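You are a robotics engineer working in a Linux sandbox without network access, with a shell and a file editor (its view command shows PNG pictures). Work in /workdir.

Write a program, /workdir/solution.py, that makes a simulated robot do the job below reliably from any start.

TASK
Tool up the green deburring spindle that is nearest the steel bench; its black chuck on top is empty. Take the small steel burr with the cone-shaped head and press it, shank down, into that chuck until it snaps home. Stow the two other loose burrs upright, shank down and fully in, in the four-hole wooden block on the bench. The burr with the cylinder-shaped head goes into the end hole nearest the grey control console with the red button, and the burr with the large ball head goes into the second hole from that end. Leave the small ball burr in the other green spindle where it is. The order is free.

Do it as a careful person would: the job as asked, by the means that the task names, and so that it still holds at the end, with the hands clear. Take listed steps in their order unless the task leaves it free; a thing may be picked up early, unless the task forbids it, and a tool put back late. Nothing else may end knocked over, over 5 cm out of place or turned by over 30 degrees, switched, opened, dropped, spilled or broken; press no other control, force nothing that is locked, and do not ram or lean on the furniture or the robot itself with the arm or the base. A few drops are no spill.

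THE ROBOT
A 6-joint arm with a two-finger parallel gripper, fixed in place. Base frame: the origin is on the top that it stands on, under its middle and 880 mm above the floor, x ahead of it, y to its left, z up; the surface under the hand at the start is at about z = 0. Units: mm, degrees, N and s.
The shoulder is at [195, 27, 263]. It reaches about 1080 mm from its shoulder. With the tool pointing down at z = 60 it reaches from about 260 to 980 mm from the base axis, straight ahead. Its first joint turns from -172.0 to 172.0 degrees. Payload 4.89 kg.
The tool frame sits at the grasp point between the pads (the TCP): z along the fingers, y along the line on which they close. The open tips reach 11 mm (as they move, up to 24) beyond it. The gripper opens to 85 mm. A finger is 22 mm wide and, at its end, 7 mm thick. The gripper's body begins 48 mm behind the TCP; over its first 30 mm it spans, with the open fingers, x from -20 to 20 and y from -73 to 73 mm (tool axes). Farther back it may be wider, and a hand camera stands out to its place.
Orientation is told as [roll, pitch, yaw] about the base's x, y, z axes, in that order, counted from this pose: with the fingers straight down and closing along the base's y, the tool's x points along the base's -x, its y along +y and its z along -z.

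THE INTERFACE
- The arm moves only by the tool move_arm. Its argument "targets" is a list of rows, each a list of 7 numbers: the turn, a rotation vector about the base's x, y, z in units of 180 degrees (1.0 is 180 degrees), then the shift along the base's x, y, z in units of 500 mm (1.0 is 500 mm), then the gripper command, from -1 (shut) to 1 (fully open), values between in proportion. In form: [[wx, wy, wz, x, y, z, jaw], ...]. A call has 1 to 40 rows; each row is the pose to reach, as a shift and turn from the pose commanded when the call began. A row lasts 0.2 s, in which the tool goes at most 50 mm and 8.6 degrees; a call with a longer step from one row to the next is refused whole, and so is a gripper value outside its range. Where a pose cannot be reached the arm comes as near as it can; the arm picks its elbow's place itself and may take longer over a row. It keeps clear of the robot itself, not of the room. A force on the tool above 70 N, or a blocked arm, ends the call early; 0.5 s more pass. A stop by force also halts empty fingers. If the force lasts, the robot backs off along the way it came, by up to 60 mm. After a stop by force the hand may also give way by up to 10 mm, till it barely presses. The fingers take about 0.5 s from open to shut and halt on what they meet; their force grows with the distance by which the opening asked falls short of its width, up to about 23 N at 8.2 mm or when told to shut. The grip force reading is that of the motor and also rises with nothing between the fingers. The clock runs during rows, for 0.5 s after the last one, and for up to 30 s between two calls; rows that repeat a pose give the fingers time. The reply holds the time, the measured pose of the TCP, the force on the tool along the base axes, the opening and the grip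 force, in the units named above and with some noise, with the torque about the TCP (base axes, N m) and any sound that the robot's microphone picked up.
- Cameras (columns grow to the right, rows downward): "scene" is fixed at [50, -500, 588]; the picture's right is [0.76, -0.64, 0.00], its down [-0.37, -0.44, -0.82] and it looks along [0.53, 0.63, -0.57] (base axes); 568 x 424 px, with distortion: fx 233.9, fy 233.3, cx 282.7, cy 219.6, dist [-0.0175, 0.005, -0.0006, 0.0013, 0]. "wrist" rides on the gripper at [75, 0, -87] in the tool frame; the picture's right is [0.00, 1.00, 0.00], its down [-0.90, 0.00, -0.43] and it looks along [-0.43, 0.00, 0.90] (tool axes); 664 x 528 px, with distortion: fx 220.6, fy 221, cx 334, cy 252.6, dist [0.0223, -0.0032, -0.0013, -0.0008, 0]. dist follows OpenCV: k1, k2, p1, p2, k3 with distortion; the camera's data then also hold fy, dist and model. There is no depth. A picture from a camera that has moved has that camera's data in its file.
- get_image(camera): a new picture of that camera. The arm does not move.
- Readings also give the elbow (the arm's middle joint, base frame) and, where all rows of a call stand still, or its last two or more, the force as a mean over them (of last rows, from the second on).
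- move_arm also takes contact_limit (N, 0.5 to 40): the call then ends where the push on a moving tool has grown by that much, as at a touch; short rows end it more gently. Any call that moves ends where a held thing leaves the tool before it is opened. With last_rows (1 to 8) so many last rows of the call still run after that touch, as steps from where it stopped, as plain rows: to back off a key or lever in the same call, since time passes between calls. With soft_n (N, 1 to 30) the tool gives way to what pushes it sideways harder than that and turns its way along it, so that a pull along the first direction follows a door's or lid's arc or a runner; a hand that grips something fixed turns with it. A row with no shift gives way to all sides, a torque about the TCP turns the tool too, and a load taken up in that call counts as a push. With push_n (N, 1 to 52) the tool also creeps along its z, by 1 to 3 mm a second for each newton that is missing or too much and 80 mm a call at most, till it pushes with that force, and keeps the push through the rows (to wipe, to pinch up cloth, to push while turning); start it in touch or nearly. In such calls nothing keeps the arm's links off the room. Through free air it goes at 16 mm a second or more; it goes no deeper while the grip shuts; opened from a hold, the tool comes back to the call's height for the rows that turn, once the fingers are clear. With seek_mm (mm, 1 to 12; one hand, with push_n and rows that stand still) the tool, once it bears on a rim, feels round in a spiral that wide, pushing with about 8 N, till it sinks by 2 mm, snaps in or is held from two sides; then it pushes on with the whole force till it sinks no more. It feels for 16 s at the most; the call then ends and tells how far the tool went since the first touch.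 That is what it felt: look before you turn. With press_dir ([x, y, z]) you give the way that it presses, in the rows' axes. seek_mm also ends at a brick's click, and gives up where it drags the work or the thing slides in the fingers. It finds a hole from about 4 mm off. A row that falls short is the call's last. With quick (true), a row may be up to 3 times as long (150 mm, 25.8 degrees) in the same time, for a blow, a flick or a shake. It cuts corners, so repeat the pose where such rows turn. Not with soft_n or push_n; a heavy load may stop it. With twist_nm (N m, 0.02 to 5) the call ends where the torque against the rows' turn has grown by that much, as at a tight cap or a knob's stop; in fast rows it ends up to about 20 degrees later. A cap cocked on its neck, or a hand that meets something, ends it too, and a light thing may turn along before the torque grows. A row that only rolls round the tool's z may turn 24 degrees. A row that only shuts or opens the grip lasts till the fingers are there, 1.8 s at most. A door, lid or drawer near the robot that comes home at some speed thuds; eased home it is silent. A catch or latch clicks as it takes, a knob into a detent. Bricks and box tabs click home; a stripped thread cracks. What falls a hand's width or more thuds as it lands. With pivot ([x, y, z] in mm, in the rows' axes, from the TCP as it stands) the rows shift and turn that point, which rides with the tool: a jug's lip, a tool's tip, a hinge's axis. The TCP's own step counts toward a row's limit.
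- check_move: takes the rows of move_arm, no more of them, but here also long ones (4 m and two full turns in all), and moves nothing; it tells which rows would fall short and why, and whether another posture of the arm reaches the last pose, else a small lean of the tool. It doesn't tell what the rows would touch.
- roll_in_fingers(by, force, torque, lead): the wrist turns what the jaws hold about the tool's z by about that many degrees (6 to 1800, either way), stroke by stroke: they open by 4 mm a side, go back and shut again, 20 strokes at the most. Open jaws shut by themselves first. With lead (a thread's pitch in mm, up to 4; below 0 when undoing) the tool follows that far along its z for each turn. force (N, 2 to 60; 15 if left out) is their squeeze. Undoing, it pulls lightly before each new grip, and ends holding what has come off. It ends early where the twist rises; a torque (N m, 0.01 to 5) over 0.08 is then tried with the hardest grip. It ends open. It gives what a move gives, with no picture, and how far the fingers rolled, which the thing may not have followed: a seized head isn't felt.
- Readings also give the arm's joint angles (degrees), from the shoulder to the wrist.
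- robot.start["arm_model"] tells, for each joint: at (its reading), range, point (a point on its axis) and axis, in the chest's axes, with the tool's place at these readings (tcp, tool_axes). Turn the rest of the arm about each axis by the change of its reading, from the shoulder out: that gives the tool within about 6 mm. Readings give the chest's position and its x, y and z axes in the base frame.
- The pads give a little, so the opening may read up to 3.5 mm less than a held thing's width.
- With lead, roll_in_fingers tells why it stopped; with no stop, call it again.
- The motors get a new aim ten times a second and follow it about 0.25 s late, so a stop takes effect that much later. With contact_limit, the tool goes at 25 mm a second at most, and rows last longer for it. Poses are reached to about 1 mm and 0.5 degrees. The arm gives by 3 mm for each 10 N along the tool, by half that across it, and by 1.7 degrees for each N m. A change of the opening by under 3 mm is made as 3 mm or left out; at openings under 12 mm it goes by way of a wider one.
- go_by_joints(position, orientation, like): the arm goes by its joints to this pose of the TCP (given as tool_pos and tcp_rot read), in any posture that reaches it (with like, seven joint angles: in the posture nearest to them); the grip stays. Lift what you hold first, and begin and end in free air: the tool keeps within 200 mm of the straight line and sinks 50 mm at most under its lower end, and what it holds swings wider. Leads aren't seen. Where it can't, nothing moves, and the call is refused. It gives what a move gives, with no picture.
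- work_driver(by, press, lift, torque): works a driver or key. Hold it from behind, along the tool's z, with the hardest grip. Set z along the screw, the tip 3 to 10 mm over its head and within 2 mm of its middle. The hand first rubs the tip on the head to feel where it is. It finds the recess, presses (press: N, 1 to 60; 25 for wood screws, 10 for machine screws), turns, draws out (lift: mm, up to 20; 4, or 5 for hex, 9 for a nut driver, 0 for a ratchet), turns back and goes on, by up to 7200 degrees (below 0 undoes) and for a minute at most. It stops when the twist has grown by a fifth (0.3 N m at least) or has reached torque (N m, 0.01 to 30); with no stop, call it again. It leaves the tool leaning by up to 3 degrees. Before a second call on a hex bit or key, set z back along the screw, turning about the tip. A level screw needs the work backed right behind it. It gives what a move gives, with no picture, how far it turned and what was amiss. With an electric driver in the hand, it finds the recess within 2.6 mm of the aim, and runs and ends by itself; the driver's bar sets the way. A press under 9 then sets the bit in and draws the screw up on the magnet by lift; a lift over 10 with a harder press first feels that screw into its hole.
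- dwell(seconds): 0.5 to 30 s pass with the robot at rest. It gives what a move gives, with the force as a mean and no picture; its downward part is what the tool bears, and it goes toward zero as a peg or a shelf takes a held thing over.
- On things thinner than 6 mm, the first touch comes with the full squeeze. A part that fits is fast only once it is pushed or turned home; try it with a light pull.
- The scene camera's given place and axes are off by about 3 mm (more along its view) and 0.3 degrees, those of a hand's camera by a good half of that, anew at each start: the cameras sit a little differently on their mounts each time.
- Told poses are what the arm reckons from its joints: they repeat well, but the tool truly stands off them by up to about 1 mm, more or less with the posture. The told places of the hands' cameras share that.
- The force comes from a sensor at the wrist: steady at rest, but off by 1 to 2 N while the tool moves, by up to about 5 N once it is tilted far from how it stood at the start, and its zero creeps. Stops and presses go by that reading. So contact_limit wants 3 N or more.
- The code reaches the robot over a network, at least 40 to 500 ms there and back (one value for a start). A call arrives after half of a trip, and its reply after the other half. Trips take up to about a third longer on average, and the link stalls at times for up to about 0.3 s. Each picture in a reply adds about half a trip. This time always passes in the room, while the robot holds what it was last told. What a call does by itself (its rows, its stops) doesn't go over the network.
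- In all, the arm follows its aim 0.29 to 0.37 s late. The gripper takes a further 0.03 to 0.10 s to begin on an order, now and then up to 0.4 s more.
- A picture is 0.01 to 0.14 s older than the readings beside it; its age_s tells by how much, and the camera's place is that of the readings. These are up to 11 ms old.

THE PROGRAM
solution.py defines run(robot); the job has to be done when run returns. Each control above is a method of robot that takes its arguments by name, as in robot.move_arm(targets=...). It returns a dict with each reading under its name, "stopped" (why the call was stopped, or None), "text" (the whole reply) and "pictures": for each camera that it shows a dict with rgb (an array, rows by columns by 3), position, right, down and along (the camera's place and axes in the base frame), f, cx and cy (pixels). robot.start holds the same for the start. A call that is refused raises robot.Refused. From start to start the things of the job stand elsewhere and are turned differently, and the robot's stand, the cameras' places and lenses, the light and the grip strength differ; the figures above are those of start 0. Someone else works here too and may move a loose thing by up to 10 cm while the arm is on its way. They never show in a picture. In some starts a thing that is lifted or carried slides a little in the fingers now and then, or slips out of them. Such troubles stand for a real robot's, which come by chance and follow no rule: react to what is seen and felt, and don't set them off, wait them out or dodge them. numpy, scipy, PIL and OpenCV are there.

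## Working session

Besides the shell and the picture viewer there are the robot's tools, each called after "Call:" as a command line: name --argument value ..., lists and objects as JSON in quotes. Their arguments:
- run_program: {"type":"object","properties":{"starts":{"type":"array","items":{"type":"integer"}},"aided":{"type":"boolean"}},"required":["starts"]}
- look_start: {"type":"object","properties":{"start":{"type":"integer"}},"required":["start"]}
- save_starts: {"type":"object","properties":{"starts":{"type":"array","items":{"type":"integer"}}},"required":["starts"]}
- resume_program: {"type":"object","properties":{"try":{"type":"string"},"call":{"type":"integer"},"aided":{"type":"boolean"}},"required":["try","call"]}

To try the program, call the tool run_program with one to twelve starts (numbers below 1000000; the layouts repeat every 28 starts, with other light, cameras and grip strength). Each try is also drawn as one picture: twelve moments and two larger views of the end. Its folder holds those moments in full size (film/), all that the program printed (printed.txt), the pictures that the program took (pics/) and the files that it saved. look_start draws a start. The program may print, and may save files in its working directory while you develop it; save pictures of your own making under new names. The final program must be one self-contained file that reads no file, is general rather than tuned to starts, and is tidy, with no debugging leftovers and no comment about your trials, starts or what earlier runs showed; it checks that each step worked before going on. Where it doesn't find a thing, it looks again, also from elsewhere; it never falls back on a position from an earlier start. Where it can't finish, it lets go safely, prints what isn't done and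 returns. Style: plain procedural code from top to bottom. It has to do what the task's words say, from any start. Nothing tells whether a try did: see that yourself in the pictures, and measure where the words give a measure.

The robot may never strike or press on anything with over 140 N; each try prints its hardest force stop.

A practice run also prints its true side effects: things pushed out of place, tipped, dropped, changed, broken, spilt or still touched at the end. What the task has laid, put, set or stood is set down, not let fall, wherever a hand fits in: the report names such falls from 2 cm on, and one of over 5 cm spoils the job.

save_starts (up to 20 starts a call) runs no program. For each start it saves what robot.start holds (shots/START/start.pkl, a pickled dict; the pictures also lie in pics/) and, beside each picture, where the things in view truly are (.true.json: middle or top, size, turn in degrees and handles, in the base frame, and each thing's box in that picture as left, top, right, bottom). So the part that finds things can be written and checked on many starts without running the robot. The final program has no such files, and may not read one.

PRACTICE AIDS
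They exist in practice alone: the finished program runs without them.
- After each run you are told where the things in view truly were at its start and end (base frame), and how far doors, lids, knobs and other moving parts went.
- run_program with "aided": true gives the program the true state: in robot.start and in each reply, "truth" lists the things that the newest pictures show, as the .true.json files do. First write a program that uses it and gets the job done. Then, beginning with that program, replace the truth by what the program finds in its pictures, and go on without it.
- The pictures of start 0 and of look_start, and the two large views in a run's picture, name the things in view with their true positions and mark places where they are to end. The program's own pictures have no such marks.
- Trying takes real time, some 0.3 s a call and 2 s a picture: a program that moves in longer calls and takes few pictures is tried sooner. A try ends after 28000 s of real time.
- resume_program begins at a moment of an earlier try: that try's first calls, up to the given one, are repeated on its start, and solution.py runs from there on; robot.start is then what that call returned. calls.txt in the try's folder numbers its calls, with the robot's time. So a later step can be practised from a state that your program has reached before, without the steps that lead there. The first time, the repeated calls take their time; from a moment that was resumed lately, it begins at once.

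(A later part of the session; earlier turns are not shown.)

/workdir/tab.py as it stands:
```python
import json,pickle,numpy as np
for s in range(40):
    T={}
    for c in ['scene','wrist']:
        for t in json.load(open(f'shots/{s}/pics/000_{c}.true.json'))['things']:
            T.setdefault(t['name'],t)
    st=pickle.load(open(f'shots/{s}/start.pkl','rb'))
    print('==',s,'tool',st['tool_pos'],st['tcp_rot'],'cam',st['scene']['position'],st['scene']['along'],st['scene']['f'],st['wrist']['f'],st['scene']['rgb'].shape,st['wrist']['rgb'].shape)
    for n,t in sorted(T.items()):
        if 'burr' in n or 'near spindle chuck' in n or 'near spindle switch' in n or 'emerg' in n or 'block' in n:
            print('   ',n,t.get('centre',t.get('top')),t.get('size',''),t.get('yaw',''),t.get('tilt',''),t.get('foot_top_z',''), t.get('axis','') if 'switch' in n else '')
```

```bash
cd /workdir; python3 -c "
import pickle
s=pickle.load(open('shots/0/start.pkl','rb'));print(s.keys())"; sed -i "s/st\['scene'\]/st['pictures']['scene']/g; s/st\['wrist'\]/st['pictures']['wrist']/g" tab.py; python3 tab.py | head -300
```

```text
dict_keys(['stopped', 'text', 'time', 'tool_pos', 'tcp_rot', 'wrist_force', 'wrist_torque', 'gripper_width', 'gripper_force', 'joint angles', 'elbow', 'chest position', 'chest axes', 'pictures', 'arm_model'])
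== 0 tool [276.6, -404.8, 416.9] [-0.1, 0.0, 0.0] cam [  50. -500.  588.] [ 0.5289  0.6272 -0.5717] 233.9 220.6 (424, 568, 3) (528, 664, 3)
    cone burr [270.0, -261.0, 33.0] [11.0, 11.0, 50.0] -90.0 0 [8.0, 58.0] 
    console emergency stop button [300.0, -750.0, 250.0]     
    cylinder burr [189.0, -300.0, 4.0] [10.0, 10.0, 48.0] -90.0 87 [-2.0, 10.0] 
    fourth burr hole [270.0, -369.0, 8.0] [8.0, 8.0] -90.0   
    large ball burr [178.0, -267.0, 23.0] [11.0, 11.0, 45.0] 109.0 0 [0.0, 45.0] 
    near spindle chuck [428.0, -44.0, 273.0]     
    near spindle switch [219.0, -465.0, 110.0]     [1.0, 0.0, 0.0]
    third burr hole [270.0, -333.0, 8.0] [8.0, 8.0] -90.0   
== 1 tool [552.6, 183.6, 418.3] [0.0, -0.1, 0.0] cam [400.  500.  748.1] [-0.1143 -0.7813 -0.6136] 289.7 220.6 (424, 568, 3) (528, 664, 3)
    cylinder burr [346.0, -78.0, 4.0] [10.0, 10.0, 48.0] -45.0 87 [-2.0, 10.0] 
    fourth burr hole [452.0, -70.0, 8.0] [8.0, 8.0] -45.0   
    near spindle chuck [334.0, 271.0, 273.0]     
    small ball burr [576.0, 527.0, 284.0] [10.0, 10.0, 53.0] -45.0 0 [258.0, 311.0] 
    third burr hole [426.0, -45.0, 8.0] [8.0, 8.0] -45.0   
== 2 tool [464.7, -302.3, 506.8] [0.0, 0.0, -0.1] cam [  50.  -500.   748.1] [ 0.613   0.3577 -0.7044] 263.5 220.6 (424, 568, 3) (528, 664, 3)
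    cylinder burr [189.0, -300.0, 4.0] [10.0, 10.0, 48.0] -90.0 87 [-2.0, 10.0] 
    fourth burr hole [270.0, -369.0, 8.0] [8.0, 8.0] -90.0   
    large ball burr [114.0, -300.0, 23.0] [11.0, 11.0, 45.0] -176.0 0 [0.0, 45.0] 
    near spindle chuck [428.0, -44.0, 273.0]     
    third burr hole [270.0, -333.0, 8.0] [8.0, 8.0] -90.0   
== 3 tool [469.4, 76.4, 477.1] [0.0, 0.0, -0.1] cam [220. 500. 748.] [-0.0744 -0.9311 -0.357 ] 249.4 220.6 (424, 568, 3) (528, 664, 3)
    cylinder burr [189.0, -250.0, 4.0] [10.0, 10.0, 48.0] -90.0 87 [-2.0, 10.0] 
    fourth burr hole [270.0, -319.0, 8.0] [8.0, 8.0] -90.0   
    large ball burr [311.0, -143.0, 23.0] [11.0, 11.0, 45.0] 58.0 0 [0.0, 45.0] 
    near spindle chuck [428.0, 5.0, 273.0]     
    small ball burr [780.0, 15.0, 284.0] [10.0, 10.0, 53.0] -90.0 0 [258.0, 311.0] 
    third burr hole [270.0, -283.0, 8.0] [8.0, 8.0] -90.0   
== 4 tool [570.4, -151.2, 451.6] [0.0, 0.0, -0.1] cam [  50. -500.  588.] [ 0.706   0.2991 -0.642 ] 211.8 220.6 (424, 568, 3) (528, 664, 3)
    cylinder burr [189.0, -300.0, 4.0] [10.0, 10.0, 48.0] -90.0 87 [-2.0, 10.0] 
    fourth burr hole [270.0, -369.0, 8.0] [8.0, 8.0] -90.0   
    large ball burr [99.0, -329.0, 23.0] [11.0, 11.0, 45.0] 4.0 0 [0.0, 45.0] 
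    near spindle chuck [428.0, -45.0, 273.0]     
    small ball burr [780.0, -35.0, 284.0] [10.0, 10.0, 53.0] -90.0 0 [258.0, 311.0] 
    third burr hole [270.0, -333.0, 8.0] [8.0, 8.0] -90.0   
== 5 tool [266.0, -399.4, 457.5] [0.0, 0.0, -0.1] cam [ 400.  -500.   588.1] [-0.5239  0.5936 -0.6109] 222.4 220.6 (424, 568, 3) (528, 664, 3)
    cone burr [270.0, -311.0, 33.0] [11.0, 11.0, 50.0] -90.0 0 [8.0, 58.0] 
    cylinder burr [189.0, -350.0, 4.0] [10.0, 10.0, 48.0] -90.0 87 [-2.0, 10.0] 
    fourth burr hole [270.0, -419.0, 8.0] [8.0, 8.0] -90.0   
    large ball burr [110.0, -440.0, 23.0] [11.0, 11.0, 45.0] 44.0 0 [0.0, 45.0] 
    near spindle chuck [428.0, -94.0, 273.0]     
    near spindle switch [219.0, -515.0, 110.0]     [1.0, 0.0, 0.0]
    third burr hole [270.0, -383.0, 8.0] [8.0, 8.0] -90.0   
== 6 tool [403.3, 383.3, 482.6] [0.0, 0.0, 0.0] cam [ 400. -500.  748.] [-0.2199  0.7903 -0.5719] 266.5 220.6 (424, 568, 3) (528, 664, 3)
    cylinder burr [350.0, 139.0, 4.0] [10.0, 10.0, 48.0] 0.0 87 [-2.0, 10.0] 
    fourth burr hole [419.0, 220.0, 8.0] [8.0, 8.0] 0.0   
    large ball burr [328.0, -101.0, 23.0] [11.0, 11.0, 45.0] 35.0 0 [0.0, 45.0] 
    near spindle chuck [95.0, 378.0, 273.0]     
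    near spindle switch [515.0, 169.0, 110.0]     [0.0, 1.0, 0.0]
    third burr hole [383.0, 220.0, 8.0] [8.0, 8.0] 0.0   
== 7 tool [520.6, 186.6, 505.1] [0.0, 0.0, 0.0] cam [ 400.  -500.   588.1] [-0.2531  0.8516 -0.459 ] 266.6 220.6 (424, 568, 3) (528, 664, 3)
    console emergency stop button [800.0, 250.0, 250.0]     
    cylinder burr [350.0, 139.0, 4.0] [10.0, 10.0, 48.0] 0.0 87 [-2.0, 10.0] 
    fourth burr hole [419.0, 220.0, 8.0] [8.0, 8.0] 0.0   
    large ball burr [439.0, -139.0, 23.0] [11.0, 11.0, 45.0] 58.0 0 [0.0, 45.0] 
    near spindle chuck [95.0, 378.0, 273.0]     
    near spindle switch [515.0, 169.0, 110.0]     [0.0, 1.0, 0.0]
    third burr hole [383.0, 220.0, 8.0] [8.0, 8.0] 0.0   
== 8 tool [385.4, -291.1, 493.6] [-0.1, 0.0, 0.0] cam [  50. -500.  588.] [ 0.3887  0.781  -0.4888] 232.6 220.6 (424, 568, 3) (528, 664, 3)
    console emergency stop button [743.0, -318.0, 250.0]     
    cylinder burr [346.0, -78.0, 4.0] [10.0, 10.0, 48.0] -45.0 87 [-2.0, 10.0] 
    fourth burr hole [452.0, -70.0, 8.0] [8.0, 8.0] -45.0   
    large ball burr [200.0, -283.0, 23.0] [11.0, 11.0, 45.0] 139.0 0 [0.0, 45.0] 
    near spindle chuck [334.0, 271.0, 273.0]     
    near spindle switch [484.0, -174.0, 110.0]     [0.71, 0.71, 0.0]
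    third burr hole [426.0, -44.0, 8.0] [8.0, 8.0] -45.0   
== 9 tool [390.7, -402.0, 493.4] [0.0, 0.0, 0.0] cam [  50. -500.  748.] [ 0.6155 -0.0834 -0.7837] 230.7 220.6 (424, 568, 3) (528, 664, 3)
    console emergency stop button [300.0, -750.0, 250.0]     
    cylinder burr [189.0, -300.0, 4.0] [10.0, 10.0, 48.0] -90.0 87 [-2.0, 10.0] 
    fourth burr hole [270.0, -369.0, 8.0] [8.0, 8.0] -90.0   
    large ball burr [171.0, -268.0, 23.0] [11.0, 11.0, 45.0] 160.0 0 [0.0, 45.0] 
    near spindle chuck [428.0, -44.0, 273.0]     
    near spindle switch [219.0, -465.0, 110.0]     [1.0, 0.0, 0.0]
    third burr hole [270.0, -333.0, 8.0] [8.0, 8.0] -90.0   
== 10 tool [216.6, 517.0, 423.8] [-0.1, 0.1, 0.0] cam [  50.  -500.   588.1] [-0.0813  0.8646 -0.4959] 303.4 220.6 (424, 568, 3) (528, 664, 3)
    cylinder burr [350.0, 139.0, 4.0] [10.0, 10.0, 48.0] 0.0 87 [-2.0, 10.0] 
    fourth burr hole [419.0, 220.0, 8.0] [8.0, 8.0] 0.0   
    large ball burr [335.0, -3.0, 23.0] [11.0, 11.0, 45.0] -71.0 0 [0.0, 45.0] 
    near spindle chuck [95.0, 378.0, 273.0]     
    small ball burr [85.0, 730.0, 284.0] [10.0, 10.0, 53.0] 0.0 0 [258.0, 311.0] 
    third burr hole [383.0, 220.0, 8.0] [8.0, 8.0] 0.0   
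== 11 tool [443.9, -161.8, 484.9] [-0.1, 0.0, -0.1] cam [ 220. -500.  748.] [ 0.3157  0.5071 -0.802 ] 227.6 220.6 (424, 568, 3) (528, 664, 3)
    cylinder burr [139.0, -300.0, 4.0] [10.0, 10.0, 48.0] -90.0 87 [-2.0, 10.0] 
    fourth burr hole [220.0, -369.0, 8.0] [8.0, 8.0] -90.0   
    large ball burr [265.0, -258.0, 23.0] [11.0, 11.0, 45.0] -33.0 0 [0.0, 45.0] 
    near spindle chuck [378.0, -45.0, 273.0]     
    small ball burr [730.0, -35.0, 284.0] [10.0, 10.0, 53.0] -90.0 0 [258.0, 311.0] 
    third burr hole [220.0, -333.0, 8.0] [8.0, 8.0] -90.0   
== 12 tool [397.6, -302.0, 443.3] [0.0, 0.0, 0.0] cam [  50. -650.  748.] [ 0.6374  0.3491 -0.6869] 293.7 220.6 (424, 568, 3) (528, 664, 3)
    cone burr [270.0, -311.0, 33.0] [11.0, 11.0, 50.0] -90.0 0 [8.0, 58.0] 
    cylinder burr [189.0, -350.0, 4.0] [10.0, 10.0, 48.0] -90.0 87 [-2.0, 10.0] 
    fourth burr hole [270.0, -419.0, 8.0] [8.0, 8.0] -90.0   
    large ball burr [282.0, -196.0, 23.0] [11.0, 11.0, 45.0] 83.0 0 [0.0, 45.0] 
    near spindle chuck [428.0, -94.0, 273.0]     
    near spindle switch [219.0, -515.0, 110.0]     [1.0, 0.0, 0.0]
    third burr hole [270.0, -383.0, 8.0] [8.0, 8.0] -90.0   
== 13 tool [293.8, -477.6, 469.3] [0.0, 0.0, 0.0] cam [  50.  -500.   588.1] [ 0.7799  0.3324 -0.5304] 202.4 220.6 (424, 568, 3) (528, 664, 3)
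    console emergency stop button [300.0, -750.0, 250.0]     
    cylinder burr [189.0, -300.0, 4.0] [10.0, 10.0, 48.0] -90.0 87 [-2.0, 10.0] 
    fourth burr hole [270.0, -369.0, 8.0] [8.0, 8.0] -90.0   
    large ball burr [172.0, -371.0, 23.0] [11.0, 11.0, 45.0] -172.0 0 [0.0, 45.0] 
    near spindle chuck [428.0, -44.0, 273.0]     
    near spindle switch [219.0, -465.0, 110.0]     [1.0, 0.0, 0.0]
    third burr hole [270.0, -333.0, 8.0] [8.0, 8.0] -90.0   
== 14 tool [130.9, -503.8, 464.3] [0.0, 0.0, 0.0] cam [ 400. -500.  748.] [-0.4311  0.1489 -0.89  ] 233.5 220.6 (424, 568, 3) (528, 664, 3)
    console emergency stop button [300.0, -800.0, 250.0]     
    cylinder burr [189.0, -350.0, 4.0] [10.0, 10.0, 48.0] -90.0 87 [-2.0, 10.0] 
    fourth burr hole [270.0, -419.0, 8.0] [8.0, 8.0] -90.0   
    large ball burr [142.0, -283.0, 23.0] [11.0, 11.0, 45.0] 164.0 0 [0.0, 45.0] 
    near spindle chuck [428.0, -95.0, 273.0]     
    near spindle switch [219.0, -515.0, 110.0]     [1.0, 0.0, 0.0]
    third burr hole [270.0, -383.0, 8.0] [8.0, 8.0] -90.0   
== 15 tool [38.7, -510.7, 425.8] [0.0, 0.0, 0.0] cam [ 400.  -500.   748.1] [-0.4432  0.2908 -0.8479] 234.9 220.6 (424, 568, 3) (528, 664, 3)
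    console emergency stop button [250.0, -750.0, 250.0]     
    cylinder burr [139.0, -300.0, 4.0] [10.0, 10.0, 48.0] -90.0 87 [-2.0, 10.0] 
    fourth burr hole [220.0, -369.0, 8.0] [8.0, 8.0] -90.0   
    large ball burr [270.0, -339.0, 23.0] [11.0, 11.0, 45.0] -17.0 0 [0.0, 45.0] 
    near spindle chuck [378.0, -45.0, 273.0]     
    near spindle switch [169.0, -465.0, 110.0]     [1.0, 0.0, 0.0]
    third burr hole [220.0, -333.0, 8.0] [8.0, 8.0] -90.0   
== 16 tool [497.2, -119.6, 442.3] [0.0, 0.0, 0.0] cam [  50. -500.  748.] [ 0.6235  0.3711 -0.6881] 306.9 220.6 (424, 568, 3) (528, 664, 3)
    cylinder burr [189.0, -250.0, 4.0] [10.0, 10.0, 48.0] -90.0 87 [-2.0, 10.0] 
    fourth burr hole [270.0, -319.0, 8.0] [8.0, 8.0] -90.0   
    large ball burr [365.0, -320.0, 23.0] [11.0, 11.0, 45.0] -180.0 0 [0.0, 45.0] 
    near spindle chuck [428.0, 6.0, 273.0]     
    small ball burr [780.0, 15.0, 284.0] [10.0, 10.0, 53.0] -90.0 0 [258.0, 311.0] 
    third burr hole [270.0, -283.0, 8.0] [8.0, 8.0] -90.0   
== 17 tool [369.8, -222.4, 428.0] [0.0, 0.0, 0.0] cam [  50. -650.  748.] [ 0.6184  0.3827 -0.6864] 284.5 220.6 (424, 568, 3) (528, 664, 3)
    console emergency stop button [743.0, -318.0, 250.0]     
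    cylinder burr [346.0, -78.0, 4.0] [10.0, 10.0, 48.0] -45.0 87 [-2.0, 10.0] 
    fourth burr hole [452.0, -70.0, 8.0] [8.0, 8.0] -45.0   
    large ball burr [264.0, -285.0, 23.0] [11.0, 11.0, 45.0] -123.0 0 [0.0, 45.0] 
    near spindle chuck [334.0, 271.0, 273.0]     
    near spindle switch [484.0, -174.0, 110.0]     [0.71, 0.71, 0.0]
    third burr hole [426.0, -44.0, 8.0] [8.0, 8.0] -45.0   
== 18 tool [471.0, -303.6, 490.1] [0.0, 0.0, 0.0] cam [  50.  -650.   588.1] [ 0.7528  0.3965 -0.5254] 229.1 220.6 (424, 568, 3) (528, 664, 3)
    cylinder burr [189.0, -350.0, 4.0] [10.0, 10.0, 48.0] -90.0 87 [-2.0, 10.0] 
    fourth burr hole [270.0, -419.0, 8.0] [8.0, 8.0] -90.0   
    large ball burr [129.0, -312.0, 23.0] [11.0, 11.0, 45.0] 3.0 0 [0.0, 45.0] 
    near spindle chuck [428.0, -94.0, 273.0]     
    third burr hole [270.0, -383.0, 8.0] [8.0, 8.0] -90.0   
== 19 tool [535.1, 1.3, 503.9] [-0.1, -0.1, 0.0] cam [  50.  -500.   748.1] [ 0.6745  0.3213 -0.6646] 261.1 220.6 (424, 568, 3) (528, 664, 3)
    cylinder burr [189.0, -300.0, 4.0] [10.0, 10.0, 48.0] -90.0 87 [-2.0, 10.0] 
    fourth burr hole [270.0, -369.0, 8.0] [8.0, 8.0] -90.0   
    large ball burr [289.0, -222.0, 23.0] [11.0, 11.0, 45.0] -167.0 0 [0.0, 45.0] 
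    near spindle chuck [428.0, -44.0, 273.0]     
    small ball burr [780.0, -35.0, 284.0] [10.0, 10.0, 53.0] -90.0 0 [258.0, 311.0] 
    third burr hole [270.0, -333.0, 8.0] [8.0, 8.0] -90.0   
== 20 tool [467.3, -246.1, 433.1] [0.0, 0.0, 0.0] cam [  50.  -500.   748.1] [ 0.0173  0.7728 -0.6344] 208.2 220.6 (424, 568, 3) (528, 664, 3)
    cone burr [270.0, -261.0, 33.0] [11.0, 11.0, 50.0] -90.0 0 [8.0, 58.0] 
    cylinder burr [189.0, -300.0, 4.0] [10.0, 10.0, 48.0] -90.0 87 [-2.0, 10.0] 
    fourth burr hole [270.0, -369.0, 8.0] [8.0, 8.0] -90.0   
    large ball burr [103.0, -343.0, 23.0] [11.0, 11.0, 45.0] -49.0 0 [0.0, 45.0] 
    near spindle chuck [428.0, -44.0, 273.0]     
    third burr hole [270.0, -333.0, 8.0] [8.0, 8.0] -90.0   
== 21 tool [104.6, -525.2, 417.9] [0.0, 0.0, 0.0] cam [ 220. -500.  748.] [-0.2297  0.4041 -0.8854] 308.2 220.6 (424, 568, 3) (528, 664, 3)
    console emergency stop button [300.0, -750.0, 250.0]     
    cylinder burr [189.0, -300.0, 4.0] [10.0, 10.0, 48.0] -90.0 87 [-2.0, 10.0] 
    fourth burr hole [270.0, -369.0, 8.0] [8.0, 8.0] -90.0   
    large ball burr [236.0, -323.0, 23.0] [11.0, 11.0, 45.0] -159.0 0 [0.0, 45.0] 
    near spindle chuck [428.0, -44.0, 273.0]     
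    near spindle switch [219.0, -465.0, 110.0]     [1.0, 0.0, 0.0]
    third burr hole [270.0, -333.0, 8.0] [8.0, 8.0] -90.0   
== 22 tool [441.3, 59.6, 453.6] [0.0, 0.0, 0.0] cam [ 220.  -500.   748.1] [ 0.0714  0.7984 -0.5978] 269.7 220.6 (424, 568, 3) (528, 664, 3)
    cylinder burr [350.0, 139.0, 4.0] [10.0, 10.0, 48.0] 0.0 87 [-2.0, 10.0] 
    fourth burr hole [419.0, 220.0, 8.0] [8.0, 8.0] 0.0   
    large ball burr [421.0, -61.0, 23.0] [11.0, 11.0, 45.0] -17.0 0 [0.0, 45.0] 
    near spindle chuck [94.0, 378.0, 273.0]     
    near spindle switch [515.0, 169.0, 110.0]     [0.0, 1.0, 0.0]
    third burr hole [383.0, 220.0, 8.0] [8.0, 8.0] 0.0   
== 23 tool [166.9, -533.6, 475.3] [0.0, 0.0, 0.0] cam [  50.  -650.   588.1] [ 0.3224  0.7352 -0.5963] 202.4 220.6 (424, 568, 3) (528, 664, 3)
    console emergency stop button [250.0, -800.0, 250.0]     
    cylinder burr [139.0, -350.0, 4.0] [10.0, 10.0, 48.0] -90.0 87 [-2.0, 10.0] 
    fourth burr hole [220.0, -419.0, 8.0] [8.0, 8.0] -90.0   
    large ball burr [138.0, -556.0, 23.0] [11.0, 11.0, 45.0] 175.0 0 [0.0, 45.0] 
    near spindle chuck [378.0, -94.0, 273.0]     
    near spindle switch [169.0, -515.0, 110.0]     [1.0, 0.0, 0.0]
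    third burr hole [220.0, -383.0, 8.0] [8.0, 8.0] -90.0   
== 24 tool [372.5, -306.4, 463.2] [0.0, 0.2, 0.3] cam [ 220.  -650.   748.1] [ 0.3399  0.6667 -0.6633] 260.1 220.6 (424, 568, 3) (528, 664, 3)
    console emergency stop button [743.0, -389.0, 250.0]     
    cylinder burr [346.0, -149.0, 4.0] [10.0, 10.0, 48.0] -45.0 87 [-2.0, 10.0] 
    fourth burr hole [452.0, -141.0, 8.0] [8.0, 8.0] -45.0   
    large ball burr [278.0, -336.0, 23.0] [11.0, 11.0, 45.0] -37.0 0 [0.0, 45.0] 
    near spindle chuck [334.0, 201.0, 273.0]     
    near spindle switch [484.0, -245.0, 110.0]     [0.71, 0.71, 0.0]
    third burr hole [426.0, -115.0, 8.0] [8.0, 8.0] -45.0   
== 25 tool [573.4, -10.8, 442.2] [0.0, 0.0, 0.0] cam [220. 500. 748.] [-0.0205 -0.6675 -0.7444] 251.5 220.6 (424, 568, 3) (528, 664, 3)
    console emergency stop button [800.0, 250.0, 250.0]     
    cylinder burr [350.0, 139.0, 4.0] [10.0, 10.0, 48.0] 0.0 87 [-2.0, 10.0] 
    fourth burr hole [419.0, 220.0, 8.0] [8.0, 8.0] 0.0   
    large ball burr [330.0, -54.0, 23.0] [11.0, 11.0, 45.0] 120.0 0 [0.0, 45.0] 
    near spindle chuck [95.0, 378.0, 273.0]     
    near spindle switch [515.0, 169.0, 110.0]     [0.0, 1.0, 0.0]
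    third burr hole [383.0, 220.0, 8.0] [8.0, 8.0] 0.0   
== 26 tool [354.3, -377.9, 482.4] [0.0, 0.0, 0.0] cam [  50. -500.  748.] [ 0.4581  0.3007 -0.8365] 232.5 220.6 (424, 568, 3) (528, 664, 3)
    cylinder burr [139.0, -350.0, 4.0] [10.0, 10.0, 48.0] -90.0 87 [-2.0, 10.0] 
    fourth burr hole [220.0, -419.0, 8.0] [8.0, 8.0] -90.0   
    near spindle chuck [378.0, -94.0, 273.0]     
    near spindle switch [169.0, -515.0, 110.0]     [1.0, 0.0, 0.0]
    third burr hole [220.0, -383.0, 8.0] [8.0, 8.0] -90.0   
== 27 tool [35.9, -511.0, 440.9] [0.0, 0.0, 0.0] cam [  50. -650.  748.] [ 0.4145  0.2353 -0.8791] 233.0 220.6 (424, 568, 3) (528, 664, 3)
    console emergency stop button [300.0, -750.0, 250.0]     
    cylinder burr [189.0, -300.0, 4.0] [10.0, 10.0, 48.0] -90.0 87 [-2.0, 10.0] 
    fourth burr hole [270.0, -369.0, 8.0] [8.0, 8.0] -90.0   
    large ball burr [218.0, -522.0, 23.0] [11.0, 11.0, 45.0] -22.0 0 [0.0, 45.0] 
    near spindle chuck [428.0, -45.0, 273.0]     
    near spindle switch [219.0, -465.0, 110.0]     [1.0, 0.0, 0.0]
    third burr hole [270.0, -333.0, 8.0] [8.0, 8.0] -90.0   
== 28 tool [486.1, -152.6, 424.1] [0.0, 0.0, 0.0] cam [  50. -500.  748.] [ 0.3279  0.6279 -0.7058] 238.2 220.6 (424, 568, 3) (528, 664, 3)
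    cylinder burr [189.0, -300.0, 4.0] [10.0, 10.0, 48.0] -90.0 87 [-2.0, 10.0] 
    fourth burr hole [270.0, -369.0, 8.0] [8.0, 8.0] -90.0   
    large ball burr [178.0, -267.0, 23.0] [11.0, 11.0, 45.0] 109.0 0 [0.0, 45.0] 
    near spindle chuck [428.0, -45.0, 273.0]     
    small ball burr [780.0, -35.0, 284.0] [10.0, 10.0, 53.0] -90.0 0 [258.0, 311.0] 
    third burr hole [270.0, -333.0, 8.0] [8.0, 8.0] -90.0   
== 29 tool [459.0, 31.3, 509.0] [0.0, 0.0, 0.1] cam [ 220. -500.  748.] [ 0.3615  0.6217 -0.6948] 253.8 220.6 (424, 568, 3) (528, 664, 3)
    cylinder burr [346.0, -78.0, 4.0] [10.0, 10.0, 48.0] -45.0 87 [-2.0, 10.0] 
    fourth burr hole [452.0, -70.0, 8.0] [8.0, 8.0] -45.0   
    large ball burr [169.0, -292.0, 23.0] [11.0, 11.0, 45.0] 97.0 0 [0.0, 45.0] 
    near spindle chuck [334.0, 271.0, 273.0]     
    near spindle switch [484.0, -174.0, 110.0]     [0.71, 0.71, 0.0]
    third burr hole [426.0, -44.0, 8.0] [8.0, 8.0] -45.0   
== 30 tool [165.9, -421.1, 513.2] [0.0, 0.0, -0.2] cam [ 400. -500.  748.] [-0.4419  0.4887 -0.7522] 294.6 220.6 (424, 568, 3) (528, 664, 3)
    console emergency stop button [300.0, -750.0, 250.0]     
    cylinder burr [189.0, -300.0, 4.0] [10.0, 10.0, 48.0] -90.0 87 [-2.0, 10.0] 
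    fourth burr hole [270.0, -369.0, 8.0] [8.0, 8.0] -90.0   
    large ball burr [114.0, -300.0, 23.0] [11.0, 11.0, 45.0] -176.0 0 [0.0, 45.0] 
    near spindle chuck [428.0, -44.0, 273.0]     
    near spindle switch [219.0, -465.0, 110.0]     [1.0, 0.0, 0.0]
    third burr hole [270.0, -333.0, 8.0] [8.0, 8.0] -90.0   
== 31 tool [376.8, -247.0, 476.4] [0.0, 0.0, 0.0] cam [  50. -500.  748.] [ 0.6101  0.3879 -0.6908] 292.9 220.6 (424, 568, 3) (528, 664, 3)
    cylinder burr [189.0, -250.0, 4.0] [10.0, 10.0, 48.0] -90.0 87 [-2.0, 10.0] 
    fourth burr hole [270.0, -319.0, 8.0] [8.0, 8.0] -90.0   
    large ball burr [311.0, -143.0, 23.0] [11.0, 11.0, 45.0] 58.0 0 [0.0, 45.0] 
    near spindle chuck [428.0, 6.0, 273.0]     
    near spindle switch [219.0, -415.0, 110.0]     [1.0, 0.0, 0.0]
    third burr hole [270.0, -283.0, 8.0] [8.0, 8.0] -90.0   
== 32 tool [329.4, -418.6, 447.8] [0.1, 0.0, 0.1] cam [  50.  -500.   748.1] [ 0.5471  0.3934 -0.7389] 226.6 220.6 (424, 568, 3) (528, 664, 3)
    cone burr [270.0, -261.0, 33.0] [11.0, 11.0, 50.0] -90.0 0 [8.0, 58.0] 
    console emergency stop button [300.0, -750.0, 250.0]     
    cylinder burr [189.0, -300.0, 4.0] [10.0, 10.0, 48.0] -90.0 87 [-2.0, 10.0] 
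    fourth burr hole [270.0, -369.0, 8.0] [8.0, 8.0] -90.0   
    large ball burr [99.0, -329.0, 23.0] [11.0, 11.0, 45.0] 4.0 0 [0.0, 45.0] 
    near spindle chuck [428.0, -44.0, 273.0]     
    near spindle switch [219.0, -465.0, 110.0]     [1.0, 0.0, 0.0]
    third burr hole [270.0, -333.0, 8.0] [8.0, 8.0] -90.0   
== 33 tool [448.2, -302.2, 520.5] [0.0, 0.0, 0.0] cam [ 400. -500.  748.] [ 0.1821  0.4661 -0.8658] 255.1 220.6 (424, 568, 3) (528, 664, 3)
    cylinder burr [189.0, -350.0, 4.0] [10.0, 10.0, 48.0] -90.0 87 [-2.0, 10.0] 
    fourth burr hole [270.0, -419.0, 8.0] [8.0, 8.0] -90.0   
    large ball burr [110.0, -440.0, 23.0] [11.0, 11.0, 45.0] 44.0 0 [0.0, 45.0] 
    near spindle chuck [428.0, -94.0, 273.0]     
    third burr hole [270.0, -383.0, 8.0] [8.0, 8.0] -90.0   
== 34 tool [459.6, 80.6, 464.9] [0.0, 0.0, -0.1] cam [ 400. -500.  588.] [-0.2923  0.8246 -0.4844] 252.0 220.6 (424, 568, 3) (528, 664, 3)
    console emergency stop button [800.0, 250.0, 250.0]     
    cylinder burr [350.0, 139.0, 4.0] [10.0, 10.0, 48.0] 0.0 87 [-2.0, 10.0] 
    fourth burr hole [419.0, 220.0, 8.0] [8.0, 8.0] 0.0   
    large ball burr [328.0, -101.0, 23.0] [11.0, 11.0, 45.0] 35.0 0 [0.0, 45.0] 
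    near spindle chuck [94.0, 378.0, 273.0]     
    near spindle switch [515.0, 169.0, 110.0]     [0.0, 1.0, 0.0]
    third burr hole [383.0, 220.0, 8.0] [8.0, 8.0] 0.0   
== 35 tool [116.7, 548.2, 432.4] [0.0, 0.0, 0.0] cam [400. 650. 748.] [-0.2673 -0.3191 -0.9093] 231.7 220.6 (424, 568, 3) (528, 664, 3)
    cylinder burr [350.0, 139.0, 4.0] [10.0, 10.0, 48.0] 0.0 87 [-2.0, 10.0] 
    fourth burr hole [419.0, 220.0, 8.0] [8.0, 8.0] 0.0   
    large ball burr [439.0, -139.0, 23.0] [11.0, 11.0, 45.0] 58.0 0 [0.0, 45.0] 
    near spindle chuck [95.0, 378.0, 273.0]     
    small ball burr [85.0, 730.0, 284.0] [10.0, 10.0, 53.0] 0.0 0 [258.0, 311.0] 
    third burr hole [383.0, 220.0, 8.0] [8.0, 8.0] 0.0   
== 36 tool [428.7, 361.2, 507.1] [0.0, 0.0, 0.0] cam [  50. -650.  588.] [ 0.1728  0.8748 -0.4527] 244.5 220.6 (424, 568, 3) (528, 664, 3)
    cylinder burr [346.0, -78.0, 4.0] [10.0, 10.0, 48.0] -45.0 87 [-2.0, 10.0] 
    fourth burr hole [452.0, -70.0, 8.0] [8.0, 8.0] -45.0   
    large ball burr [200.0, -283.0, 23.0] [11.0, 11.0, 45.0] 139.0 0 [0.0, 45.0] 
    near spindle chuck [334.0, 271.0, 273.0]     
    third burr hole [426.0, -44.0, 8.0] [8.0, 8.0] -45.0   
== 37 tool [399.8, -417.0, 451.4] [0.0, 0.0, 0.0] cam [  50. -500.  748.] [ 0.5966  0.1501 -0.7883] 304.6 220.6 (424, 568, 3) (528, 664, 3)
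    console emergency stop button [300.0, -750.0, 250.0]     
    cylinder burr [189.0, -300.0, 4.0] [10.0, 10.0, 48.0] -90.0 87 [-2.0, 10.0] 
    fourth burr hole [270.0, -369.0, 8.0] [8.0, 8.0] -90.0   
    large ball burr [171.0, -268.0, 23.0] [11.0, 11.0, 45.0] 160.0 0 [0.0, 45.0] 
    near spindle chuck [428.0, -44.0, 273.0]     
    near spindle switch [219.0, -465.0, 110.0]     [1.0, 0.0, 0.0]
    third burr hole [270.0, -333.0, 8.0] [8.0, 8.0] -90.0   
== 38 tool [508.9, 235.0, 446.5] [0.0, 0.0, 0.0] cam [ 50.  500.  748.1] [ 0.5292 -0.3846 -0.7563] 294.6 220.6 (424, 568, 3) (528, 664, 3)
    console emergency stop button [800.0, 250.0, 250.0]     
    cylinder burr [350.0, 139.0, 4.0] [10.0, 10.0, 48.0] 0.0 87 [-2.0, 10.0] 
    fourth burr hole [419.0, 220.0, 8.0] [8.0, 8.0] 0.0   
    large ball burr [335.0, -3.0, 23.0] [11.0, 11.0, 45.0] -71.0 0 [0.0, 45.0] 
    near spindle chuck [95.0, 378.0, 273.0]     
    near spindle switch [515.0, 169.0, 110.0]     [0.0, 1.0, 0.0]
    third burr hole [383.0, 220.0, 8.0] [8.0, 8.0] 0.0   
== 39 tool [303.3, -491.2, 456.4] [0.0, 0.0, 0.0] cam [  50.  -650.   588.1] [ 0.3106  0.7876 -0.5322] 262.4 220.6 (424, 568, 3) (528, 664, 3)
    console emergency stop button [250.0, -750.0, 250.0]     
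    cylinder burr [139.0, -300.0, 4.0] [10.0, 10.0, 48.0] -90.0 87 [-2.0, 10.0] 
    fourth burr hole [220.0, -369.0, 8.0] [8.0, 8.0] -90.0   
    large ball burr [265.0, -258.0, 23.0] [11.0, 11.0, 45.0] -33.0 0 [0.0, 45.0] 
    near spindle chuck [378.0, -45.0, 273.0]     
    near spindle switch [169.0, -465.0, 110.0]     [1.0, 0.0, 0.0]
    third burr hole [220.0, -333.0, 8.0] [8.0, 8.0] -90.0   
```

```bash
cd /workdir; cat > crop.py <<'E'
import sys,cv2
p=sys.argv[1]; x0,y0,x1,y1=map(int,sys.argv[2:6]); k=float(sys.argv[6]); 
im=cv2.imread(p)[y0:y1,x0:x1]
cv2.imwrite(sys.argv[7] if len(sys.argv)>7 else '/tmp/c.png',cv2.resize(im,None,fx=k,fy=k,interpolation=cv2.INTER_CUBIC))
E
python3 - <<'E'
import cv2,numpy as np
for c,name in (('scene','a'),('wrist','b')):
    ims=[cv2.imread(f'/workdir/shots/{s}/pics/000_{c}.png') for s in range(12)]
    M=np.vstack([np.hstack(ims[i*3:i*3+3]) for i in range(4)])
    cv2.imwrite(f'/tmp/{name}.png',M)
E
```

```text
(no output)
```

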